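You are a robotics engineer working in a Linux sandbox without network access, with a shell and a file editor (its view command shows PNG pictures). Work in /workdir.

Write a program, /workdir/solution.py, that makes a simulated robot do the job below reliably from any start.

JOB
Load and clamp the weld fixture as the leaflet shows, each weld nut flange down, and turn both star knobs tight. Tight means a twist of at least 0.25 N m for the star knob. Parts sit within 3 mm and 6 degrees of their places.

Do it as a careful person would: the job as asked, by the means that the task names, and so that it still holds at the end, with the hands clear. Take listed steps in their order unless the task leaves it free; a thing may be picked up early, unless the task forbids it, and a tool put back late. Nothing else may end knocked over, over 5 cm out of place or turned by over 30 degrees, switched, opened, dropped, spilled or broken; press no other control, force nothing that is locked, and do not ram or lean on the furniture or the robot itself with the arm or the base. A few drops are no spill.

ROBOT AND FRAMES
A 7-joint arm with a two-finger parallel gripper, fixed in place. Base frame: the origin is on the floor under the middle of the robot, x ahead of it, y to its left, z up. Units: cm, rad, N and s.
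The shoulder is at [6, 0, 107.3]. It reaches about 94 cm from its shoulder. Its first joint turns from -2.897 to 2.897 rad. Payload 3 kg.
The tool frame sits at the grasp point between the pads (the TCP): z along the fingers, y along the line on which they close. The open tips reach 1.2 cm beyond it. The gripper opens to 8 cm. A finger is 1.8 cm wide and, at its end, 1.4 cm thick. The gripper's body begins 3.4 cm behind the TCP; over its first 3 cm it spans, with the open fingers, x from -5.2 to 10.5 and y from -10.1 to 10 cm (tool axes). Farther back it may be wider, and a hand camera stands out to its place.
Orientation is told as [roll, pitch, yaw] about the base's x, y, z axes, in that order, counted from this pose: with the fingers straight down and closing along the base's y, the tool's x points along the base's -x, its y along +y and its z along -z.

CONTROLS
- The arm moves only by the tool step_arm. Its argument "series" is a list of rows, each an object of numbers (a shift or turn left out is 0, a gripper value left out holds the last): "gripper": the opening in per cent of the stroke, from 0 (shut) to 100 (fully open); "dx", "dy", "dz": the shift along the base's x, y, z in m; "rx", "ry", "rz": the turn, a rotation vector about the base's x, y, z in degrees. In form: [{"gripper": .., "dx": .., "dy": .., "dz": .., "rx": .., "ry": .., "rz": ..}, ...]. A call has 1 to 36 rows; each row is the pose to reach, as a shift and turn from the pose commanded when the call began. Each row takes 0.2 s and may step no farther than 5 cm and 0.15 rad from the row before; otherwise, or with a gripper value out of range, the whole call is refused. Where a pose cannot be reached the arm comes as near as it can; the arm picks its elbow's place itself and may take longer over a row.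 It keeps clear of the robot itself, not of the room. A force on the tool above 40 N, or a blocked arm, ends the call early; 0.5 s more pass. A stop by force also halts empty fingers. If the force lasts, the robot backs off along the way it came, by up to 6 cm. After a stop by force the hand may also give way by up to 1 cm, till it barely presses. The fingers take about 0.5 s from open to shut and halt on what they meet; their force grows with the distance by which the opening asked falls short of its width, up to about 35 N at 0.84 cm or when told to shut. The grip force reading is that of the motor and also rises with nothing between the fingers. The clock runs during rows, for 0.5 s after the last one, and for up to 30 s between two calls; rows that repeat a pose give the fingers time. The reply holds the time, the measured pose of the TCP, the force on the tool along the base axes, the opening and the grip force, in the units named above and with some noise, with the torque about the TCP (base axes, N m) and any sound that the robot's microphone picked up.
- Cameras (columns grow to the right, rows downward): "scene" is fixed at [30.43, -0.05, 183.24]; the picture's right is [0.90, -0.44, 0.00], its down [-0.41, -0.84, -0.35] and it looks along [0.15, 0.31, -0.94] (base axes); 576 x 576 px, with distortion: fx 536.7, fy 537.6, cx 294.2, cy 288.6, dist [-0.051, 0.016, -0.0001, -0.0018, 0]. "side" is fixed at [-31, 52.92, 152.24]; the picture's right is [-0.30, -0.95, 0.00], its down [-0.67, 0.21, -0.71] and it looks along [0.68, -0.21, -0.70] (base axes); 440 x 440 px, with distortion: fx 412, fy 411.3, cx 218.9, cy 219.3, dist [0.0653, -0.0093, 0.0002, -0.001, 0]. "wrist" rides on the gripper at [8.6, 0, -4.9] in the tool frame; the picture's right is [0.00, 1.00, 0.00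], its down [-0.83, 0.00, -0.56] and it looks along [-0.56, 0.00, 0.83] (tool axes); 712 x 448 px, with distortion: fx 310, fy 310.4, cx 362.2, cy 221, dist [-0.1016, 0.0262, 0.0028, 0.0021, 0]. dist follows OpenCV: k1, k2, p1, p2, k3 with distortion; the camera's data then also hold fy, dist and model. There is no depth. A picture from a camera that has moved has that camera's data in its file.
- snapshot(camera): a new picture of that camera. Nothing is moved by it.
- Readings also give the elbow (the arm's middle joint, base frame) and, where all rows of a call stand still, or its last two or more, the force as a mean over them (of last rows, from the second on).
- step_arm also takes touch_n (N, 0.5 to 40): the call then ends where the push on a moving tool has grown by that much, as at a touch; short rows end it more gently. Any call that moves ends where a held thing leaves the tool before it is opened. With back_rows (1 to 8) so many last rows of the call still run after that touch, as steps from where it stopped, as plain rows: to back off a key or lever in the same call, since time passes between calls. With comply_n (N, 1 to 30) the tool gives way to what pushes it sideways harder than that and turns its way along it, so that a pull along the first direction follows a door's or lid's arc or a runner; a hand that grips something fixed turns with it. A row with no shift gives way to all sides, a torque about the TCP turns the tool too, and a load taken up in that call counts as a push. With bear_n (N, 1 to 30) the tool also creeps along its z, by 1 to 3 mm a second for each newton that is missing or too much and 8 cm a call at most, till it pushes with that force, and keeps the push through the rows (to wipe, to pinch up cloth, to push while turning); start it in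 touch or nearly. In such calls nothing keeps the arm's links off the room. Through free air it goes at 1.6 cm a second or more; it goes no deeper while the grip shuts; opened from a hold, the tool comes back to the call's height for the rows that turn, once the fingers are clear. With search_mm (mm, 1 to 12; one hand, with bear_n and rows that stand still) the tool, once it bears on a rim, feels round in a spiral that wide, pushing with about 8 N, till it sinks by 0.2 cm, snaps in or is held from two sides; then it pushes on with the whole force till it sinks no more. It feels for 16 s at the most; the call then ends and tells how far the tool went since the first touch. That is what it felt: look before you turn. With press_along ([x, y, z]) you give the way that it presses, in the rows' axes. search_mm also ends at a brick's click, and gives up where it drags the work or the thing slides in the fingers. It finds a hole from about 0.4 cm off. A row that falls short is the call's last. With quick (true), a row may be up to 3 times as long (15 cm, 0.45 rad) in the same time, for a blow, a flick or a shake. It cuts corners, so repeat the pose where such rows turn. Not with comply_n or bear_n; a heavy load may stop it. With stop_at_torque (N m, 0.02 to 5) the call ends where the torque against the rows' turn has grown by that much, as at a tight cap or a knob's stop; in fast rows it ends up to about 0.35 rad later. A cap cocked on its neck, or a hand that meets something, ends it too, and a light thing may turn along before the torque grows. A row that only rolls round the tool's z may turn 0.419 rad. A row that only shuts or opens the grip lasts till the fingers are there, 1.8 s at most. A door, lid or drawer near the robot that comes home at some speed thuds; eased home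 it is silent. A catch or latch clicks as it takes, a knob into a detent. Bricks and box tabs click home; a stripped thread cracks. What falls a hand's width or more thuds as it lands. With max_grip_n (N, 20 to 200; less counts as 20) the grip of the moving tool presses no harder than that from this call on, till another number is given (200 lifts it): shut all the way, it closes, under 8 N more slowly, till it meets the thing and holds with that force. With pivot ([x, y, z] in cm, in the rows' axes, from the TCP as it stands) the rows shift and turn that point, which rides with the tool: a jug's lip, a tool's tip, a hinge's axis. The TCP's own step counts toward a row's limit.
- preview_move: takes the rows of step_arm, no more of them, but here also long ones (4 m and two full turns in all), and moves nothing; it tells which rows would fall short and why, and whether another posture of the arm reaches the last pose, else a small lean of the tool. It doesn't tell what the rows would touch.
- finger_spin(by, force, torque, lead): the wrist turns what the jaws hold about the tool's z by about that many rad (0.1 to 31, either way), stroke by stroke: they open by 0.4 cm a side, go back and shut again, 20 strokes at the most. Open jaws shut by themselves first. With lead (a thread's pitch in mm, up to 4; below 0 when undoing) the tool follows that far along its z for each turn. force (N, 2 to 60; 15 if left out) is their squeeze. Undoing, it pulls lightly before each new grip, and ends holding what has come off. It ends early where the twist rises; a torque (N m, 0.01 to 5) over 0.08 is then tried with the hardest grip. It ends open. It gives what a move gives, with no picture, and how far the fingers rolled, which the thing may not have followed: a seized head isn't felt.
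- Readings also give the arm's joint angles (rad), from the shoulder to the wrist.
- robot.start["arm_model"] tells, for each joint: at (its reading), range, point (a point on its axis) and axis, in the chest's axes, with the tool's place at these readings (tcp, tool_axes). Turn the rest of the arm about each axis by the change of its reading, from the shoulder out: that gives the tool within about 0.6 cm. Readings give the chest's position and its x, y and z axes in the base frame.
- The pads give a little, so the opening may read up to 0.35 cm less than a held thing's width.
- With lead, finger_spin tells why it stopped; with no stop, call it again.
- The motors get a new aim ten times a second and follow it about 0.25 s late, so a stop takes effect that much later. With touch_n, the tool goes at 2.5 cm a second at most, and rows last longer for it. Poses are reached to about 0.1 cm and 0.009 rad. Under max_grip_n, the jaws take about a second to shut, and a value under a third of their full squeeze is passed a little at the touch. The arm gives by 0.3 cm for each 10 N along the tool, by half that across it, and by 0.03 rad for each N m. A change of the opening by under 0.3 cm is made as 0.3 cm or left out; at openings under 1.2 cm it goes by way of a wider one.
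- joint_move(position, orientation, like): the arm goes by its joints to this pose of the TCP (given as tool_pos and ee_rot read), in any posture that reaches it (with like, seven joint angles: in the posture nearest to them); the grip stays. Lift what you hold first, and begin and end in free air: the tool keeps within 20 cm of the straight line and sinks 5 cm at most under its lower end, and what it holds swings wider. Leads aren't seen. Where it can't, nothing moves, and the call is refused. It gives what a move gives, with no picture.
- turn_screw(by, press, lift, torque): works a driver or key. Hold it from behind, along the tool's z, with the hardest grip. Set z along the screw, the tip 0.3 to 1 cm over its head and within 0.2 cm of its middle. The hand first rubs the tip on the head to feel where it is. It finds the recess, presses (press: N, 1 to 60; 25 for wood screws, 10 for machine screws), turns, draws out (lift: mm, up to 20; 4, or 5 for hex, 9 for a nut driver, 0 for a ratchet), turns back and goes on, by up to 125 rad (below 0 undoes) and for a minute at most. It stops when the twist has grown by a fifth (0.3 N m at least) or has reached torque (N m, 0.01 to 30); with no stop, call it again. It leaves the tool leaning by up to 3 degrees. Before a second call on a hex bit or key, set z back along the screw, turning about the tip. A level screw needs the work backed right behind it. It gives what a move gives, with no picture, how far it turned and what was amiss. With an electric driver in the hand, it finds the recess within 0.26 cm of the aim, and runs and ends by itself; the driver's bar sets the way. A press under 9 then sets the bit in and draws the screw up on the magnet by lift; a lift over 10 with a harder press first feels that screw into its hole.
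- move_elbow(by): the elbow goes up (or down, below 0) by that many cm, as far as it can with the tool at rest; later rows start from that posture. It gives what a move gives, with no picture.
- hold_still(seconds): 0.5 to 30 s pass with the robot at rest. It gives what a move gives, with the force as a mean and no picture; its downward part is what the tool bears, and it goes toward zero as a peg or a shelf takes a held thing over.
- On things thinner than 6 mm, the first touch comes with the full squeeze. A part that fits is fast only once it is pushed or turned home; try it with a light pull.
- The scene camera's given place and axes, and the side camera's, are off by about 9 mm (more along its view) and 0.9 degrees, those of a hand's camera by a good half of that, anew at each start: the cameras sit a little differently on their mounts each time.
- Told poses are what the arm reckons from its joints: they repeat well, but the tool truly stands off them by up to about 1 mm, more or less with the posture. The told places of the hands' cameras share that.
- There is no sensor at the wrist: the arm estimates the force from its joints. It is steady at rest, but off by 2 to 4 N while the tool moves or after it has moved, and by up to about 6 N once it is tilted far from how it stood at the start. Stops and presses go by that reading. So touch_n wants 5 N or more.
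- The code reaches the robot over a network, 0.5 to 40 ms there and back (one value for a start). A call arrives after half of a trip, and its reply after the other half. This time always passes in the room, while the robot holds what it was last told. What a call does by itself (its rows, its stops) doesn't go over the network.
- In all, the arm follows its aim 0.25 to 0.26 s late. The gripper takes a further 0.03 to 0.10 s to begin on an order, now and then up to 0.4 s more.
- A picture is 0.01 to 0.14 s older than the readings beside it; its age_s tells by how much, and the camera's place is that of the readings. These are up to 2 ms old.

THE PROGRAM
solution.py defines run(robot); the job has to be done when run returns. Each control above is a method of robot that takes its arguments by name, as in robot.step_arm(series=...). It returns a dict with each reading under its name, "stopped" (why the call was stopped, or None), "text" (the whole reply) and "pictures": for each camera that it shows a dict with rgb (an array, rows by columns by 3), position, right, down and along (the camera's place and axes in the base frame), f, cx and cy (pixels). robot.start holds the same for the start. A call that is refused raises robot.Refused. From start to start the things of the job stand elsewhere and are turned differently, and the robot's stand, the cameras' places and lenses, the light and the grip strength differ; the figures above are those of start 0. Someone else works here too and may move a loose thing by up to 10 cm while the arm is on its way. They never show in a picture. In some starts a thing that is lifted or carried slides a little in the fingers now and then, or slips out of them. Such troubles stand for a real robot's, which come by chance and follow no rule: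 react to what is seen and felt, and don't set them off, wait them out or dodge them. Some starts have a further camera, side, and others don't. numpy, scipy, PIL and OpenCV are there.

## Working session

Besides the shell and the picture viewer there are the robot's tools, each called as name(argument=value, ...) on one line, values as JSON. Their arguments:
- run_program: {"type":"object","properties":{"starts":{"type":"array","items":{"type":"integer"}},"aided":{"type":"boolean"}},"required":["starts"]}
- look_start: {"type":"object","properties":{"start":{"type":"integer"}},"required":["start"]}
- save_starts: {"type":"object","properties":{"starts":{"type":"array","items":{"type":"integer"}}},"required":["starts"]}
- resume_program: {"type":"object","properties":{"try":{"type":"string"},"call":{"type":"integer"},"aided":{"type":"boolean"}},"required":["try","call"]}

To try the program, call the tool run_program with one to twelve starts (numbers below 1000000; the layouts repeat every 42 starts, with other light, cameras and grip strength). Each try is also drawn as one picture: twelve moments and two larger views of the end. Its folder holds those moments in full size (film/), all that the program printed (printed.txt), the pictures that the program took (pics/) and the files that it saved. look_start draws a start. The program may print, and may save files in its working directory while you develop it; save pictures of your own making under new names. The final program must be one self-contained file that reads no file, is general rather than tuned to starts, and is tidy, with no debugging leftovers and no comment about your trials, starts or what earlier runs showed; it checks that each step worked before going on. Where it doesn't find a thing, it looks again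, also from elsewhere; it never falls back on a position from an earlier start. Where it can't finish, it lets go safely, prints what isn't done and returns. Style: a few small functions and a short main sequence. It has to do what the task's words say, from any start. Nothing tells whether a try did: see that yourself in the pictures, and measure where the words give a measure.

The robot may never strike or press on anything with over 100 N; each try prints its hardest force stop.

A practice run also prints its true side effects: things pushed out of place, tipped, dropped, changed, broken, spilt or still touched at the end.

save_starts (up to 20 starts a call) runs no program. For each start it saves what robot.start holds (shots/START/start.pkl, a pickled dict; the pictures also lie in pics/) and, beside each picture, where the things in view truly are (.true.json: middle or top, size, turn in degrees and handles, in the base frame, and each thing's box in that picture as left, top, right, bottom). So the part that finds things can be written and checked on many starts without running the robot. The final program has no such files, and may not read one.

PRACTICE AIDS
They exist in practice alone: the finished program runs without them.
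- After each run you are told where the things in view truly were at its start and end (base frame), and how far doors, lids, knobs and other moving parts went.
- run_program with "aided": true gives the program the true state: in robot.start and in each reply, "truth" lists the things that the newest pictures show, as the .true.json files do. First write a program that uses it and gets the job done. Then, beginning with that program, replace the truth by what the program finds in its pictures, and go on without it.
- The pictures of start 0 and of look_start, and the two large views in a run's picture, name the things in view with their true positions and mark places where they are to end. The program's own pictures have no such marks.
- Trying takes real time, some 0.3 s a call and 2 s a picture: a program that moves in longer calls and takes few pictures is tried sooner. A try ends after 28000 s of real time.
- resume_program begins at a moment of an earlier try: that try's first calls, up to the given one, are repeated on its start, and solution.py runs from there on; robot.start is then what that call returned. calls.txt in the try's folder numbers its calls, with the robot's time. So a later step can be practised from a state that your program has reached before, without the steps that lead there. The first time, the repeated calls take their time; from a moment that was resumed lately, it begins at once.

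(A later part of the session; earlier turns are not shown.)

```bash
cd /workdir && grep -v -E "^(tool_pos|ee_rot|wrist_f|ft_t|gripper_|joint|elbow:|chest|mean)" runs/011_start0/log.txt | sed 's/stopped in row \([0-9]*\): the force on the tool changed.*got/touch\1/' | grep -v " elbow " | cut -c1-200 | head -150; grep " elbow " runs/011_start0/log.txt | head -8; grep -c " elbow " runs/011_start0/log.txt
```

```text
29/10 seed steel [-4.89 -20.05 0.60] pillar 0.91
29/10 seed steel [-37.02 -8.75 0.60] doubler 0.87
29/10 seed steel [-46.75 -6.26 0.60] doubler 0.89
29/10 seed steel [35.73 -14.51 0.60] cleat 0.95
29/10 seed steel [19.90 -17.43 0.60] cleat 0.84
29/10 seed steel [-16.40 9.60 0.60] pin 0.75
29/10 seed steel [-39.20 6.40 0.60] pin 0.79
29/10 seed brass [43.20 -2.33 0.60] bracket 0.84
29/10 seed brass [27.21 -0.01 0.60] strap 0.95
29/10 seed brass [24.69 11.09 0.60] strap 0.95
29/10 seed brass [-0.40 -10.91 0.60] nut 0.77
29/10 seed brass [-44.00 7.60 0.60] nut 0.77
29/10 seed brass [-19.92 -10.64 0.60] nut 0.86
29/10 seed brass [-30.57 -0.63 0.60] nut 0.09
29/10 seed brass [-34.40 6.07 0.60] nut 0.85
29/10 seed copper [-31.20 -0.40 0.60] block 0.81
29/10 seed red [19.80 -7.20 0.60] knob 0.83
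29/10 seed red [30.22 -6.07 0.60] knob 0.82
29/10 mount [0.32 0.07 -0.07] [0.08 0.85 0.23] F [50.48 36.42 74.00] 10 missing []
29/10 ===== pin [-10.30 0.00 1.85] t 42.70 q [-0.02 0.39 0.13 1.76 -0.22 1.19 -0.57]
31/11 refit [0.04 -0.02 -0.00] [-0.03 -0.10 0.00] 0.68 0.66
33/11 down True [-0.04 -0.04 -0.02] [-0.02 -0.24 0.34]
34/12 refit2 [0.02 0.02 -0.06] 0.55
35/12 grip 1.13 1.20 35.30
35/12 H [0.03 0.00 3.36] [-0.03 0.00 3.40]
36/13 inhand [-0.12 0.02 0.02] [-0.09 -0.34 -0.00] 0.44
40/14 inhand [-0.04 0.03 0.10] [-0.01 3.39 0.00] 0.68
40/14 fixture [-0.03 0.07 -0.15] [0.12 -0.05 -0.01] 0.79
41/14 settle [0.04 0.03 -0.02] [-0.24 0.39 0.18]
42/14 settle [0.01 -0.03 -0.05] [0.34 0.22 0.35]
43/14 settle [-0.02 -0.05 0.03] [-0.06 -0.01 -0.27]
44/14 insert [-0.00 -0.02 1.54] touch5 [-3.20 -1.60 0.80]
45/14 search [-0.12 -0.02 -0.09] t: 75.9
the tool went since the first touch: [-0.11, 0.0, 0.03]
stopped in row 3: it sank and bears again, or is held from two sides; the commanded pose is now the measured one
48/15 check [-10.25 0.08 1.89] [1.69 -1.84 -0.26] 0.83
48/15 ===== pin [10.30 0.00 1.85] t 77.70 q [0.67 0.44 0.19 2.13 -0.15 0.58 0.97]
50/16 refit [0.10 0.08 -0.02] [-0.08 0.19 0.00] 0.74 0.75
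52/16 down True [0.01 -0.02 0.10] [0.18 0.20 -0.17]
53/17 refit2 [-0.04 -0.04 0.04] 0.59
54/17 grip 1.13 1.20 34.70
54/17 H [-0.05 0.00 3.42] [-0.00 0.00 3.40]
55/18 inhand [0.07 0.00 0.09] [-0.03 3.65 0.00] 0.48
59/19 inhand [0.03 0.01 0.10] [-0.02 3.00 0.00] 0.60
59/19 fixture [-0.02 0.09 -0.23] [0.16 -0.08 0.00] 0.75
60/19 settle [-0.08 -0.06 -0.11] [0.04 0.04 -0.00]
61/19 settle [-0.02 0.03 0.00] [0.04 0.04 -0.00]
62/19 settle [0.05 -0.04 -0.02] [0.04 0.04 -0.00]
63/19 insert [0.03 -0.02 -0.28] touch13 [-0.90 -1.80 0.50]
66/20 check [10.25 0.02 1.89] [0.80 0.19 -1.26] 0.63
66/20 ===== block [0.00 0.00 1.25] t 96.90 q [0.55 0.48 -0.03 2.05 0.03 0.61 1.28]
68/21 refit [0.05 0.11 0.01] [0.04 0.18 -0.42] 0.78 0.80
70/21 down True [0.00 0.00 0.01] [0.20 -0.06 0.14]
71/22 refit2 [0.01 -0.02 -0.00] 0.76
72/22 grip 2.98 2.96 35.50
72/22 H [0.01 -0.00 2.70] [-0.00 -0.00 2.70]
73/23 inhand [-0.03 0.03 0.07] [0.03 -0.06 -0.08] 0.80
77/24 inhand [-0.05 0.03 0.08] [-0.07 -0.01 0.02] 0.81
77/24 fixture [-0.01 0.06 -0.15] [0.08 -0.04 0.01] 0.80
78/24 settle [-0.00 0.05 -0.00] [0.08 0.11 -0.05]
79/24 settle [-0.01 0.03 0.01] [0.08 0.11 -0.05]
80/24 settle [-0.06 -0.08 0.03] [0.08 0.11 -0.05]
81/24 insert [-0.01 0.00 0.01] touch18 [-1.50 1.00 -0.80]
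84/25 check [-0.09 0.07 1.52] [0.19 0.23 0.21] 0.95
84/25 ===== pillar [0.00 0.00 2.20] t 116.20 q [0.70 0.46 -0.01 2.13 0.00 0.56 1.47]
86/26 refit [-0.04 0.01 0.05] [-0.35 -0.09 -0.02] 0.89 0.89
88/26 down True [0.11 0.00 0.03] [-0.04 0.09 -0.02]
89/27 refit2 [-0.01 0.01 0.00] 0.82
90/27 grip 3.60 3.56 34.80
90/27 H [-0.12 -0.00 1.73] [0.00 -0.00 1.75]
91/28 inhand [0.01 0.02 0.05] [-0.02 -0.11 0.06] 0.75
95/29 inhand [0.02 0.02 0.05] [0.03 -0.11 0.05] 0.71
95/29 fixture [-0.06 -0.00 -0.04] [-0.02 0.01 -0.04] 0.77
96/29 settle [-0.03 0.04 0.01] [0.10 0.25 0.36]
97/29 settle [0.05 -0.00 0.02] [-0.02 -0.27 -0.21]
98/29 settle [-0.12 -0.04 -0.01] [-0.02 -0.27 -0.21]
99/29 insert [0.03 0.02 0.06] touch20 [-2.50 0.00 -2.80]
102/30 check [0.08 0.08 2.32] [-0.41 -0.08 -0.09] 0.87
102/30 ===== doubler [-5.80 0.00 2.95] t 134.10 q [0.70 0.46 -0.01 2.13 0.01 0.55 1.47]
104/31 refit [0.04 0.08 0.05] [-0.05 0.01 -0.31] 0.62 0.62
106/31 down True [0.06 -0.03 -0.06] [0.07 0.11 -0.08]
107/32 refit2 [0.00 -0.04 0.03] 0.43
108/32 grip 4.13 4.16 34.90
108/32 H [-0.04 -0.00 1.76] [-0.00 -0.00 1.70]
109/33 inhand [0.06 0.02 0.07] [0.07 -0.03 -0.06] 0.63
113/34 inhand [0.07 0.01 0.06] [0.08 -0.01 0.03] 0.65
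113/34 fixture [0.01 0.04 -0.05] [-0.04 -0.03 -0.02] 0.72
114/34 settle [-0.01 0.06 0.00] [-0.04 0.31 0.21]
115/34 settle [0.07 -0.09 0.04] [-0.27 -0.14 -0.31]
116/34 settle [-0.01 0.02 0.04] [0.48 0.14 0.21]
117/34 insert [0.01 0.07 0.13] touch12 [-1.30 -0.80 -0.50]
120/35 check [-6.14 0.03 3.27] [-0.59 1.81 -0.22] 0.68
120/35 ===== doubler [5.80 0.00 2.95] t 153.90 q [0.88 0.44 -0.09 2.14 0.06 0.57 1.54]
124/36 refit [0.02 -0.02 -0.04] [0.03 -0.05 -0.77] 0.74 0.62
126/36 down True [0.06 0.07 0.04] [0.19 -0.16 0.16]
127/37 refit2 [0.03 0.02 -0.05] 0.67
128/37 grip 4.15 4.16 35.70
128/37 H [-0.04 -0.00 1.58] [0.00 -0.00 1.70]
129/38 inhand [-0.02 0.03 0.09] [0.02 0.25 -0.24] 0.73
133/39 inhand [-0.03 0.03 0.09] [0.06 -0.27 -0.26] 0.55
133/39 fixture [0.05 -0.01 -0.03] [-0.02 0.12 0.27] 0.69
134/39 settle [-0.05 0.04 0.04] [-0.21 0.06 -0.04]
135/39 settle [0.03 0.04 -0.02] [0.30 0.00 0.01]
136/39 settle [-0.01 -0.06 -0.04] [-0.21 0.06 0.01]
137/39 insert [0.00 -0.01 1.27] touch6 [1.00 0.60 2.70]
138/39 search [0.09 0.03 0.15] t: 181.1
the tool went since the first touch: [0.07, 0.0, 0.0]
stopped in row 3: it sank and bears again, or is held from two sides; the commanded pose is now the measured one
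141/40 check [6.08 0.07 3.36] [0.39 -1.82 -0.28] 0.76
141/40 ===== nut [-7.30 0.00 4.30] t 182.90 q [0.28 0.49 0.30 2.08 -0.25 0.60 -1.60]
143/41 refit [-0.06 0.01 -0.01] [0.02 0.03 0.89] 0.86 0.86
145/41 down True [0.04 -0.05 -0.01] [-0.09 0.03 -0.10]
146/42 refit2 [0.05 -0.05 -0.08] 0.72
147/42 grip 1.63 1.72 35.00
147/42 H [0.01 -0.00 1.43] [-0.00 -0.00 1.50]
148/43 inhand [-0.01 0.03 0.07] [0.00 0.07 0.02] 0.82
152/44 inhand [-0.03 0.03 0.09] [0.00 0.13 0.02] 0.91
152/44 fixture [-0.02 0.04 -0.09] [0.08 0.03 -0.01] 0.79
153/44 settle [0.01 -0.03 0.05] [-0.19 -0.38 -0.09]
154/44 settle [-0.01 -0.01 -0.10] [0.04 0.14 -0.20]
155/44 settle [-0.02 -0.02 -0.01] [0.03 0.08 0.31]
156/44 insert [0.09 0.02 0.09] touch11 [-2.70 -2.00 1.00]
159/45 check [-7.45 -0.06 4.42] [0.16 0.44 -0.98] 0.92
159/45 ===== nut [-4.30 0.00 4.30] t 199.50 q [0.43 0.44 0.38 2.13 -0.28 0.61 -1.35]
162/46 refit [-0.01 -0.02 -0.01] [0.02 -0.05 -1.13] 0.87 0.87
164/46 down True [0.00 -0.03 -0.00] [-0.05 -0.01 0.02]
165/47 refit2 [0.01 -0.00 -0.01] 0.84
166/47 grip 1.63 1.72 34.80
166/47 H [0.01 -0.00 1.49] [-0.00 -0.00 1.50]
167/48 inhand [0.03 0.03 0.05] [0.00 0.06 0.01] 0.78
172/49 inhand [0.02 0.02 0.06] [-0.00 -0.05 0.01] 0.87
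172/49 fixture [0.00 0.04 -0.04] [0.01 0.03 0.01] 0.76
173/49 settle [0.02 0.06 -0.00] [0.10 0.26 0.21]
174/49 settle [0.02 -0.02 0.02] [-0.02 -0.32 -0.24]
175/49 settle [-0.01 -0.01 0.01] [0.10 0.20 0.21]
176/49 insert [0.02 0.02 0.09] touch12 [-1.90 0.20 2.20]
179/50 check [-4.36 -0.11 4.41] [0.78 0.53 0.05] 0.88
179/50 ===== nut [4.30 0.00 4.30] t 218.70 q [0.37 0.44 0.38 2.13 -0.28 0.61 -1.40]
182/51 refit [-0.01 -0.01 -0.00] [0.06 -0.01 -1.11] 0.86 0.86
184/51 down True [0.08 -0.07 0.03] [-0.30 -0.30 -0.13]
185/52 refit2 [-0.04 0.00 0.06] 0.82
186/52 grip 1.63 1.72 35.20
186/52 H [-0.09 0.00 1.53] [-0.00 0.00 1.50]
187/53 inhand [0.06 0.02 0.02] [0.01 0.16 -0.00] 0.77
191/54 inhand [0.07 0.02 0.01] [0.01 0.44 0.00] 0.89
191/54 fixture [0.02 0.03 -0.06] [0.01 0.07 -0.05] 0.73
192/54 settle [0.03 0.02 0.00] [0.28 0.06 0.15]
193/54 settle [-0.09 -0.03 -0.02] [-0.29 -0.23 0.15]
194/54 settle [0.04 0.00 -0.02] [0.28 0.06 -0.30]
195/54 insert [0.02 0.04 0.03] touch11 [-1.80 -0.60 0.00]
4/1 elbow [0.31 0.30 0.44 2.13 -0.04 0.74 1.54] [0.31 0.30 0.44 2.13 -0.04 0.74 1.54] [-0.01 -0.05 0.03]
7/2 elbow [-0.10 0.40 0.76 2.09 -0.50 0.81 -1.12] [0.03 0.36 0.63 2.09 -0.42 0.79 -1.18] [-0.01 0.00 0.01]
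9/2 elbow [-0.02 0.37 0.66 2.09 -0.45 0.79 -1.43] [0.25 0.31 0.38 2.10 -0.30 0.75 -1.52] [0.02 0.02 0.01]
12/3 elbow [-0.08 0.21 0.71 2.42 -0.33 0.22 -3.02] [-0.07 0.21 0.71 2.42 -0.33 0.23 -3.02] [-0.02 0.03 0.02]
15/4 elbow [-0.20 -0.08 0.86 2.37 0.05 1.00 -0.53] [-0.20 -0.08 0.86 2.37 0.04 1.00 -0.54] [-0.01 0.02 0.00]
17/4 elbow [-0.21 -0.09 0.87 2.37 0.04 1.07 -0.16] [-0.21 -0.09 0.87 2.37 0.04 1.07 -0.16] [0.02 0.00 0.00]
20/5 elbow [0.37 0.41 1.04 2.01 -0.23 1.14 0.74] [0.82 0.25 0.55 2.02 0.00 1.12 0.57] [-0.02 0.00 0.02]
122/35 elbow [0.96 0.68 0.51 1.83 -0.46 0.77 -0.33] [1.10 0.64 0.36 1.84 -0.32 0.73 -0.41] [-0.07 -0.06 -0.01]
14
```

View /workdir/runs/011_start0/film.png

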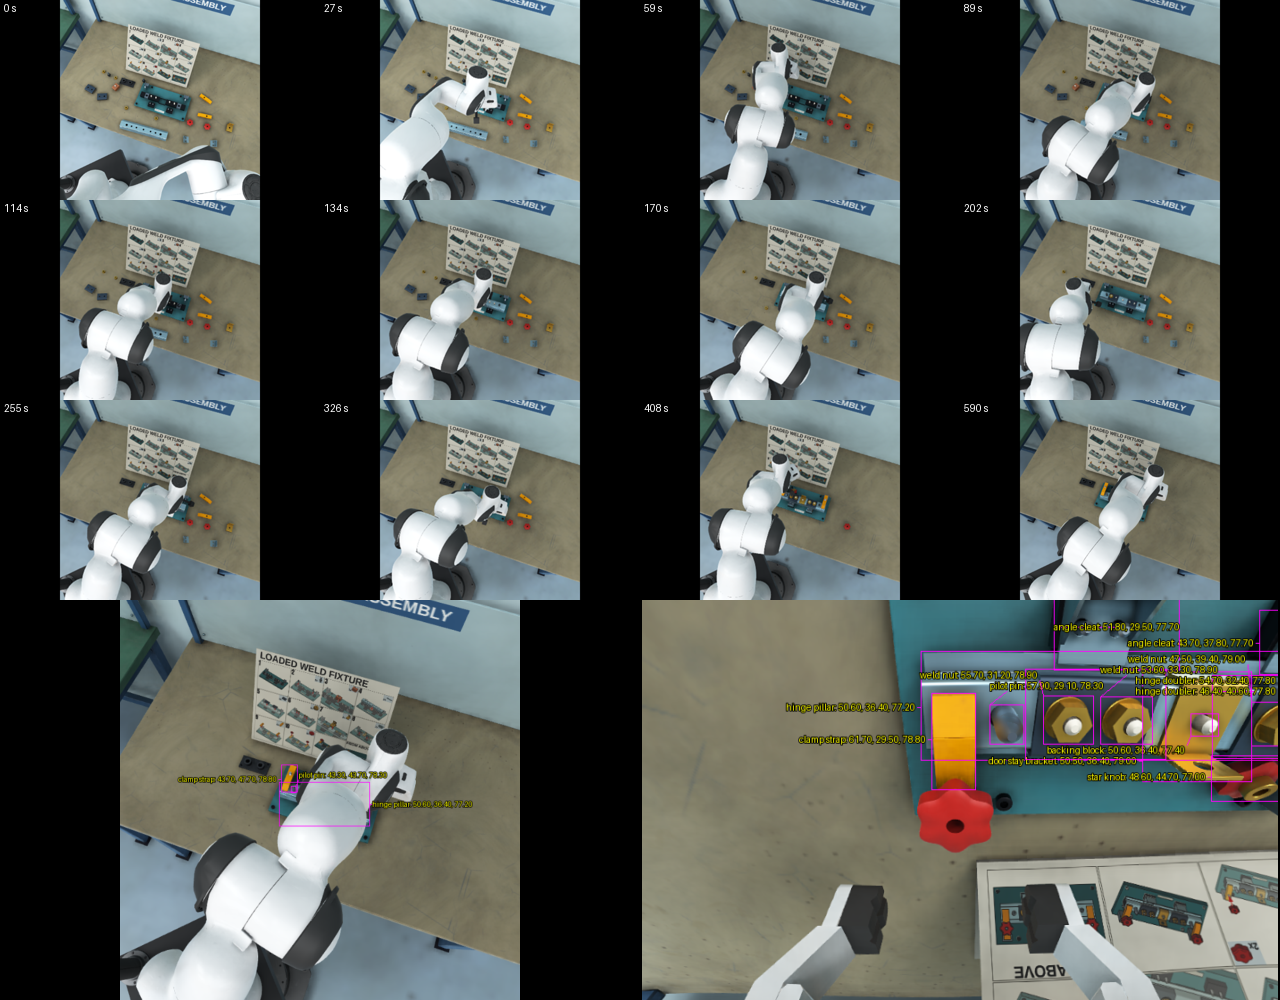

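```bash
cd /workdir && sed -n '/===== 19[0-9]/,$p' runs/011_start0/log.txt | cut -c1-220 | tail -120; wc -l src/*
```

```text
  198 src/10_geometry.py
  183 src/20_vision.py
  119 src/25_find.py
   81 src/30_arm.py
  160 src/35_plan.py
  193 src/40_job.py
   26 src/90_dev.py
  960 total
```

```bash
cd /workdir && cat src/10_geometry.py src/30_arm.py
```

```text
"""Load and clamp the weld fixture as its leaflet shows.

Every thing has a small solid model (cm). Colours tell roughly where it is, and the model's
edges are then fitted to the hand camera's picture. Poses are 4x4 matrices in the base frame.
"""
import itertools
from dataclasses import dataclass
from functools import cached_property

import cv2
import numpy as np
from scipy.optimize import least_squares
from scipy.spatial import ConvexHull
from scipy.spatial.transform import Rotation

inv, norm, PI = np.linalg.inv, np.linalg.norm, np.pi
SIDES = (-1, 1)
BENCH = 74.0                        # height of the bench top
SHOULDER = np.array([6, 0, 107.3])


# ---------------------------------------------------------------- geometry

def pose(shift=(0, 0, 0), turn=(0, 0, 0)):
    T = np.eye(4)
    T[:3, :3], T[:3, 3] = Rotation.from_rotvec(turn).as_matrix(), shift
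    return T


def spin(angle):
    return pose(turn=(0, 0, angle))


def rise(height):
    return pose((0, 0, height))


def turn_of(T):
    return Rotation.from_matrix(T[:3, :3]).as_rotvec()


def apply(T, points):
    return np.asarray(points) @ T[:3, :3].T + T[:3, 3]


def box(xs, ys, zs):
    return np.array(list(itertools.product(xs, ys, zs)), float)


def bar(xs, profile):
    return np.array([(x, y, z) for x in xs for y, z in profile], float)


def lathe(x, y, *profile, n=20):
    """A round body about an upright axis, from (radius, height) pairs."""
    a = np.arange(n) * 2 * PI / n
    return np.vstack([np.c_[x + r * np.cos(a), y + r * np.sin(a), np.full(n, z)] for r, z in profile])


def edge_samples(a, b, normals):
    """Rows of point, direction, the two faces' normals and length, along the edge from a to b."""
    length = norm(b - a)
    n = max(1, round(length / (0.25 if length < 10 else 0.5)))
    return [np.r_[a + (b - a) * (k + 0.5) / n, (b - a) / length, normals, length / n] for k in range(n)]


class Shape:
    """A union of convex solids, each given by its corners, with the rims of its holes."""

    def __init__(self, solids, rims=()):
        self.solids, self.planes, edges, skin = solids, [], [], []
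        for points in solids:
            hull, grain = ConvexHull(points), np.clip(np.ptp(points, axis=0).max() / 30, 0.3, 1.5)
            self.planes.append(np.unique(hull.equations.round(4), axis=0))
            for i, corners in enumerate(hull.simplices):
                a, b, c = points[corners]
                n, m = int(norm(b - a) / grain) + 2, int(norm(c - a) / grain) + 2
                skin += [a + s * (b - a) + t * (c - a)
                         for s in np.linspace(0, 1, n) for t in np.linspace(0, 1, m) if s + t < 1.001]
                for k, j in enumerate(hull.neighbors[i]):
                    normals = hull.equations[[i, j], :3]
                    if i < j and normals[0] @ normals[1] < 0.9999:
                        edges += edge_samples(*points[np.delete(corners, k)], normals.ravel())
        edges = np.array(edges)
        across = 0.02 * (edges[:, 6:9] - edges[:, 9:12])
        edges = list(edges[~(self.holds(edges[:, :3] + across) | self.holds(edges[:, :3] - across))])
        for rim in rims:
            for a, b in zip(rim, np.roll(rim, 1, axis=0)):
                edges += edge_samples(a, b, [0, 0, 1, 0, 0, -1])
        self.edges = np.array(edges)
        self.corners = np.vstack(solids)
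        self.bounds = np.array([[self.corners.min(0), self.corners.max(0)]])
        self.middle = self.bounds[0].mean(0)
        self.radius = norm(self.corners - self.middle, axis=1).max()
        skin = np.vstack([self.edges[:, :3], skin])
        self.skin = skin[np.unique(np.round(skin / 0.25), axis=0, return_index=True)[1]]

    def holds(self, points):
        return np.any([(points @ p[:, :3].T + p[:, 3]).max(1) < -1e-3 for p in self.planes], axis=0)

    def hides(self, points, eye):
        hidden = np.zeros(len(points), bool)
        for p in self.planes:
            start = points @ p[:, :3].T + p[:, 3] + 0.02
            slope = (eye - points) @ p[:, :3].T + 1e-9
            t = -start / slope
            hidden |= np.where(slope < 0, t, 0).max(1).clip(0) < np.where(slope > 0, t, 1).min(1)
        return hidden

    def outline(self, eye):
        """The silhouette and the sharp edges, as seen from eye."""
        e = self.edges
        faces = [np.sum(e[:, k:k + 3] * (eye - e[:, :3]), axis=1) > 0 for k in (6, 9)]
        sharp = np.sum(e[:, 6:9] * e[:, 9:12], axis=1) < 0.6
        e = e[(faces[0] != faces[1]) | (faces[0] & sharp)]
        return e[~self.hides(e[:, :3], eye)]


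# ---------------------------------------------------------------- the things
# The fixture's frame lies on the bench under the pocket: x along the rail, y toward the studs.

def channel(length, height):
    return ([bar((-length, length), [(-2.08, 1.15), (2.08, 1.15), (1.96, height), (-1.96, height)])]
            + [box((-length, length), (s * 1.86, s * 2.08), (0, 1.15)) for s in SIDES])


def fixture_half(s):
    return [box((s * 2.07, s * 9.1), (-1.5, 1.5), (1.25, 3.9)),
            box((s * 9.1, s * 11.5), (-1.5, 1.5), (1.25, 3.5)),
            box((s * 11.5, s * 14.2), (-1.5, 1.5), (1.25, 3.9)),
            box((-2.03, 2.03), (s * 1.56, s * 1.9), (1.25, 1.88)),
            box((s * 3.8, s * 7.8), (-5.8, -3), (1.25, 2.4)),
            box((s * 11.4, s * 14.2), (5.8, 7.6), (1.25, 4.1)),
            lathe(s * 12.8, 4.2, (0.4, 1.25), (0.4, 6.25), (0.3, 6.45), n=12),
            *[box((s * x, s * (x + 0.3)), (5.8, 7.6), (4.1, 4.8)) for x in (11.4, 13.9)],
            *[lathe(s * x, 0, (0.41, 3.9), (0.41, 5.45), (0.2, 5.7), n=12) for x in (4.3, 7.3)],
            *[lathe(s * x, -4, (0.3, 2.4), (0.3, 3.45), (0.18, 3.65), n=12) for x in (4.9, 6.7)],
            *[lathe(s * x, y, (0.6, 1.25), (0.6, 1.85), n=12) for x, y in ((14.8, -6.4), (9.5, 7))]]


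SHAPES = {
    "fixture": Shape([box((-16, 16), (-7.6, 8.4), (0, 1.25)), *fixture_half(-1), *fixture_half(1)],
                     [lathe(s * 10.3, 0, (0.63, 3.5)) for s in SIDES]),
    "holder": Shape([box((-30.8, -21.4), (3.25, 7.65), (0, 0.6))]
                    + [lathe(x, 5.45, (1.1, 0.6), (1.1, 2)) for x in (-28.25, -23.95)]),
    "leaflet": Shape([bar((-21, 21), [(0, 0), (0, 0.4), (15.8, 27.8), (15.8, 0)])]),
    "pin": Shape([lathe(0, 0, (0.59, 0), (0.59, 1.65)), lathe(0, 0, (1, 1.65), (1, 2)),
                  lathe(0, 0, (0.6, 2), (0.6, 4.22), (0.2, 5))]),
    "block": Shape([box((-1.97, 1.97), (-1.48, 1.48), (0, 2.57)),
                    lathe(0, 0, (0.4, 2.57), (0.4, 3.78), (0.2, 4.02), n=12)]),
    "pillar": Shape([bar((-14.2, 14.2), [(-1.78, 1.72), (1.78, 1.72), (1.68, 1.88), (-1.68, 1.88)])]
                    + [box((-14.2, 14.2), (s * 1.58, s * 1.78), (0, 1.72)) for s in SIDES]
                    + [box((-14.2, 14.2), (s * 1.78, s * 2.8), (0, 0.2)) for s in SIDES],
                    [lathe(x, 0, (0.63 if abs(x) > 10 else 0.46, 1.88))
                     for x in (-10.3, -7.3, -4.3, 0, 4.3, 7.3, 10.3)]),
    "doubler": Shape(channel(3, 1.35), [lathe(s * 1.5, 0, (0.44, 1.35)) for s in SIDES]),
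    "nut": Shape([lathe(0, 0, (1.09, 0), (1.09, 0.2)), lathe(0, 0, (0.99, 0.2), (0.99, 1), n=6)],
                 [lathe(0, 0, (0.44, 1))]),
    "bracket": Shape(channel(1.7, 1.33) + [box((-1.39, 1.39), (1.88, 2.08), (1.33, 3.8))],
                     [lathe(0, 0, (0.44, 1.33))]),
    "cleat": Shape([box((-1.8, 1.8), (-1.6, 1.75), (0, 0.22)), box((-1.8, 1.8), (-1.6, -1.38), (0.22, 2.4))]
                   + [bar((s * 1.6, s * 1.8), [(-1.38, 0.22), (0.85, 0.22), (-1.38, 2.22)]) for s in SIDES],
                   [lathe(s * 0.9, 0, (0.36, 0.22)) for s in SIDES]),
    "strap": Shape([bar((-1, 1), [(-5.38, 0), (3, 0), (3, 1.2), (-3.55, 1.2), (-5.38, 0.5)])],
                   [lathe(0, 0, (0.47, 1.2))]),
    "knob": Shape([lathe(0, 0, (0.9, 0), (0.9, 0.9))]
                  + [apply(spin(k * PI / 3), np.vstack([lathe(s * 1.2, 0, (0.76, 0.93), (0.76, 1.92), n=12)
                                                        for s in SIDES])) for k in range(3)],
                  [lathe(0, 0, (0.42, 2.12))]),
}


@dataclass(eq=False)
class Thing:
    kind: str
    pose: np.ndarray
    loose: bool = True

    @property
    def shape(self):
        return SHAPES[self.kind]

    @property
    def middle(self):
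        return apply(self.pose, self.shape.middle)

    @property
    def solids(self):
        return [apply(self.pose, points) for points in self.shape.solids]


def hand_boxes(opening):
    """Lower and upper corners of boxes round the fingers, gripper, camera and wrist (tool frame)."""
    y = opening / 2
    fingers = [np.sort([(-w, s * y, z0), (w, s * (y + t), z1)], axis=0)
               for s in SIDES for w, t, z0, z1 in ((0.92, 1.42, -0.4, 1.2), (1.1, 2.7, -3.4, -0.4))]
    return np.array(fingers + [[(-3.2, -10.4, -12), (3.2, 10.4, -3.4)], [(3, -2.2, -11), (10.8, 2.2, -3.4)],
                               [(-5.4, -3, -10), (-3, 3, -3.4)], [(-7.5, -7.5, -30), (7.5, 7.5, -12)]])


# ---------------------------------------------------------------- the arm

DOWN = pose(turn=(0, PI, 0))        # fingers straight down, closing along y


def bearing(point):
    return np.arctan2(point[1] - SHOULDER[1], point[0] - SHOULDER[0])


def wrist_turn(T):
    """A tool pose's yaw against its bearing, in the range that the last joint covers."""
    M = T @ DOWN
    return (np.arctan2(M[1, 0] - M[0, 1], M[0, 0] + M[1, 1]) - bearing(T[:3, 3]) + 0.75 * PI) % (2 * PI) - 0.75 * PI


def stretch(T):
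    """The least distance from the shoulder to the wrist with the tool at T."""
    x, y, z = (SHOULDER - T[:3, 3]) @ T[:3, :3]
    return np.hypot(np.hypot(x, y) - 8.8, z + 20.7)


def between(A, B, step):
    """Tool poses from A to B in a straight line, turning the way that the wrist allows."""
    ends = []
    for T in (A, B):
        yaw = wrist_turn(T) + bearing(T[:3, 3])
        ends.append(np.r_[T[:3, 3], turn_of(T @ DOWN @ spin(-yaw)), yaw])
    change = ends[1] - ends[0]
    n = int(max(norm(change[:3]) / step, norm(change[3:]) / 0.13)) + 1
    return [pose(x[:3], x[3:6]) @ spin(x[6]) @ DOWN for x in np.linspace(*ends, n + 1)[1:]]


def aim(target, distance, yaw, lean):
    """The tool pose from which the hand camera looks at a point; lean tips the fingers away from the camera."""
    T = pose(target) @ spin(yaw) @ pose(turn=(0, -lean, 0)) @ DOWN
    return T @ pose(-apply(LENS, (0, 0, distance)))


class Arm:
    def __init__(self, robot):
        self.robot, self.mount = robot, np.eye(4)
        self.note(robot.start)

    def note(self, reply):
        self.reply, self.opening = reply, reply["gripper_width"]
        self.pose = pose(reply["tool_pos"], Rotation.from_euler("xyz", reply["ee_rot"]).as_rotvec()) @ DOWN
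        return reply

    def rows(self, path):
        return [dict(zip(("dx", "dy", "dz", "rx", "ry", "rz"),
                         np.r_[(T - self.pose)[:3, 3] / 100, np.degrees(turn_of(T @ inv(self.pose)))].tolist()))
                for T in path]

    def send(self, path, opening=None, **options):
        rows = self.rows(path)
        if opening is not None:
            rows[0]["gripper"] = float(np.clip(opening / 8 * 100, 0, 100))
        return not self.note(self.robot.step_arm(series=rows, **options))["stopped"]

    def move(self, *goals, opening=None, step=4.0, **options):
        """Go through the poses; tells whether the tool got to the last one unstopped."""
        path = [T for A, B in zip((self.pose, *goals), goals) if not np.allclose(A, B) for T in between(A, B, step)]
        while path:
            turns = np.cumsum([norm(turn_of(B @ inv(A))) for A, B in zip([self.pose] + path, path[:36])])
            n = np.sum(turns < 2.9)
            if not self.send(path[:n], opening, **options) or norm((path[n - 1] - self.pose)[:3, 3]) > 1:
                return False
            if not options and abs(self.reply["joint angles"][2]) > 0.4:
                q = self.reply["joint angles"]; T = self.pose
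                self.note(self.robot.move_elbow(by=20))
                log('elbow', q, self.reply["joint angles"], (self.pose - T)[:3, 3])
            path = path[n:]
        return True

    def grip(self, opening):
        self.send([self.pose], opening)

    def look(self):
        return View(self.robot.snapshot(camera="wrist")["pictures"]["wrist"], self.mount, self.opening)
```

```bash
cd /workdir && grep -n "=====" runs/011_start0/log.txt; tail -90 runs/011_start0/log.txt | cut -c1-700
```

```text
27:29/10 ===== pin [-10.30 0.00 1.85] t 42.70 q [-0.02 0.39 0.13 1.76 -0.22 1.19 -0.57]
56:48/15 ===== pin [10.30 0.00 1.85] t 77.70 q [0.67 0.44 0.19 2.13 -0.15 0.58 0.97]
70:66/20 ===== block [0.00 0.00 1.25] t 96.90 q [0.55 0.48 -0.03 2.05 0.03 0.61 1.28]
84:84/25 ===== pillar [0.00 0.00 2.20] t 116.20 q [0.70 0.46 -0.01 2.13 0.00 0.56 1.47]
98:102/30 ===== doubler [-5.80 0.00 2.95] t 134.10 q [0.70 0.46 -0.01 2.13 0.01 0.55 1.47]
112:120/35 ===== doubler [5.80 0.00 2.95] t 153.90 q [0.88 0.44 -0.09 2.14 0.06 0.57 1.54]
142:141/40 ===== nut [-7.30 0.00 4.30] t 182.90 q [0.28 0.49 0.30 2.08 -0.25 0.60 -1.60]
156:159/45 ===== nut [-4.30 0.00 4.30] t 199.50 q [0.43 0.44 0.38 2.13 -0.28 0.61 -1.35]
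172:179/50 ===== nut [4.30 0.00 4.30] t 218.70 q [0.37 0.44 0.38 2.13 -0.28 0.61 -1.40]
187:198/55 ===== nut [7.30 0.00 4.30] t 236.90 q [0.41 0.44 0.19 2.11 -0.14 0.60 -1.65]
202:217/60 ===== bracket [0.00 0.00 2.95] t 257.10 q [0.57 0.45 -0.01 2.09 0.01 0.61 -1.80]
231:236/65 ===== cleat [-5.80 -4.00 2.40] t 277.90 q [0.66 0.45 0.03 2.13 -0.02 0.56 -1.65]
260:255/70 ===== cleat [5.80 -4.00 2.40] t 308.70 q [0.41 0.39 0.35 2.30 -0.26 0.50 -2.94]
274:273/75 ===== strap [-12.80 4.20 4.10] t 327.60 q [0.84 0.40 -0.26 2.26 0.21 0.49 -0.37]
288:291/80 ===== strap [12.80 4.20 4.10] t 346.90 q [1.11 0.51 -0.21 1.99 0.17 0.66 -0.00]
303:310/85 ===== knob [-12.80 4.20 5.30] t 367.80 q [0.31 0.56 0.19 1.90 -0.16 0.69 -0.20]
363:331/90 ===== knob [12.80 4.20 5.30] t 413.30 q [0.74 0.48 0.17 1.96 -0.13 0.72 -0.67]
strokes: 2
stopped: the grip shut on nothing
328/89 spin [-0.04 -0.04 0.91] t: 410.4
tool_pos: [44.26, 48.35, 82.22]
ee_rot: [-0.002, 0.009, 1.658]
wrist_force: [-1.9, -1.1, -0.5]
mean force: [-1.93, -1.09, -0.55]
ft_torque: [-0.02, -0.3, 0.03]
gripper_width: 0.0
gripper_force: 14.5
joint angles: [0.756, 0.576, 0.148, 1.953, -0.15, 0.628, -0.656]
elbow: [22.71, 17.4, 129.41]
chest position: [-0.0, -0.01, 107.29]
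chest axes: [[1.0, 0.0, 0.0], [0.0, 1.0, 0.0], [0.0, 0.0, 1.0]]
fingers rolled: 0.0
strokes: 0
stopped: the jaws are shut, and hold nothing
329/89 spin [-0.04 -0.04 0.91] t: 412.4
tool_pos: [44.26, 48.35, 82.22]
ee_rot: [-0.002, 0.009, 1.658]
wrist_force: [-1.9, -1.0, -0.5]
mean force: [-1.93, -1.08, -0.54]
ft_torque: [-0.05, -0.28, 0.03]
gripper_width: 0.0
gripper_force: 14.3
joint angles: [0.756, 0.576, 0.148, 1.953, -0.15, 0.628, -0.656]
elbow: [22.71, 17.4, 129.41]
chest position: [-0.0, -0.01, 107.29]
chest axes: [[1.0, 0.0, 0.0], [0.0, 1.0, 0.0], [0.0, 0.0, 1.0]]
fingers rolled: 0.0
strokes: 0
stopped: the jaws are shut, and hold nothing
331/90 check [-12.80 4.08 5.36] [0.48 -2.16 2.00] 0.18
331/90 ===== knob [12.80 4.20 5.30] t 413.30 q [0.74 0.48 0.17 1.96 -0.13 0.72 -0.67]
333/91 refit [0.09 0.04 0.01] [-0.04 -0.02 -0.32] 0.72 0.72
335/91 down True [0.05 0.07 0.10] [0.15 0.42 0.24]
336/92 refit2 [-0.04 0.01 0.06] 0.60
337/92 grip 3.29 3.55 34.80
337/92 H [-0.11 -0.00 1.96] [-0.00 -0.00 2.00]
338/93 inhand [-0.18 0.02 0.10] [-0.01 -2.76 0.02] 0.61
342/94 inhand [-0.28 0.01 0.13] [-0.01 -3.63 0.01] 0.58
342/94 fixture [-0.05 0.05 -0.04] [0.02 0.02 0.05] 0.71
343/94 settle [0.03 -0.04 -0.03] [0.12 -0.27 0.19]
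344/94 settle [-0.04 0.08 -0.04] [-0.51 0.19 0.19]
345/94 settle [0.09 0.00 0.11] [0.12 -0.27 -0.33]
346/94 insert [0.08 0.03 0.73] stopped in row 6: the force on the tool changed by as much as was asked; the commanded pose now lies on the row's line, as far along as the tool got [0.20 1.70 -1.00]
347/94 spin [0.14 0.02 0.51] t: 493.1
tool_pos: [62.58, 30.32, 81.81]
ee_rot: [-0.009, -0.005, -1.831]
wrist_force: [-1.9, -1.2, 0.7]
mean force: [-1.65, -0.73, 0.34]
ft_torque: [-0.08, -0.31, 0.02]
gripper_width: 5.11
gripper_force: 0.0
joint angles: [0.878, 0.691, -0.412, 1.826, 0.401, 0.719, 2.072]
elbow: [25.1, 17.91, 126.79]
chest position: [-0.0, -0.01, 107.29]
chest axes: [[1.0, 0.0, 0.0], [0.0, 1.0, 0.0], [0.0, 0.0, 1.0]]
fingers rolled: 18.85
strokes: 7
348/94 spin [0.11 0.07 0.34] t: 555.6
tool_pos: [62.55, 30.37, 81.64]
ee_rot: [0.005, 0.007, -1.841]
wrist_force: [-2.3, 1.4, -1.3]
mean force: [-2.46, 1.49, -1.14]
ft_torque: [-0.22, -0.28, -0.05]
gripper_width: 5.09
gripper_force: 0.1
joint angles: [0.869, 0.686, -0.398, 1.841, 0.398, 0.686, 2.084]
elbow: [25.21, 17.7, 126.9]
chest position: [-0.0, -0.01, 107.29]
chest axes: [[1.0, 0.0, 0.0], [0.0, 1.0, 0.0], [0.0, 0.0, 1.0]]
fingers rolled: 15.708
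strokes: 6
349/94 spin [0.13 0.06 0.30] t: 589.6
tool_pos: [62.57, 30.36, 81.6]
ee_rot: [0.005, -0.009, 0.776]
wrist_force: [-1.4, -0.6, -0.1]
mean force: [-1.45, -0.68, -0.1]
ft_torque: [0.0, -0.23, -0.06]
gripper_width: 5.09
gripper_force: 0.0
joint angles: [0.37, 0.642, 0.127, 1.852, -0.115, 0.648, -0.213]
elbow: [29.41, 10.21, 127.69]
chest position: [-0.0, -0.01, 107.29]
chest axes: [[1.0, 0.0, 0.0], [0.0, 1.0, 0.0], [0.0, 0.0, 1.0]]
fingers rolled: 3.211
strokes: 4
stopped: the twist at the wrist rose to the torque asked for
351/95 check [12.74 4.33 5.13] [0.91 0.06 -1.21] 0.23
```

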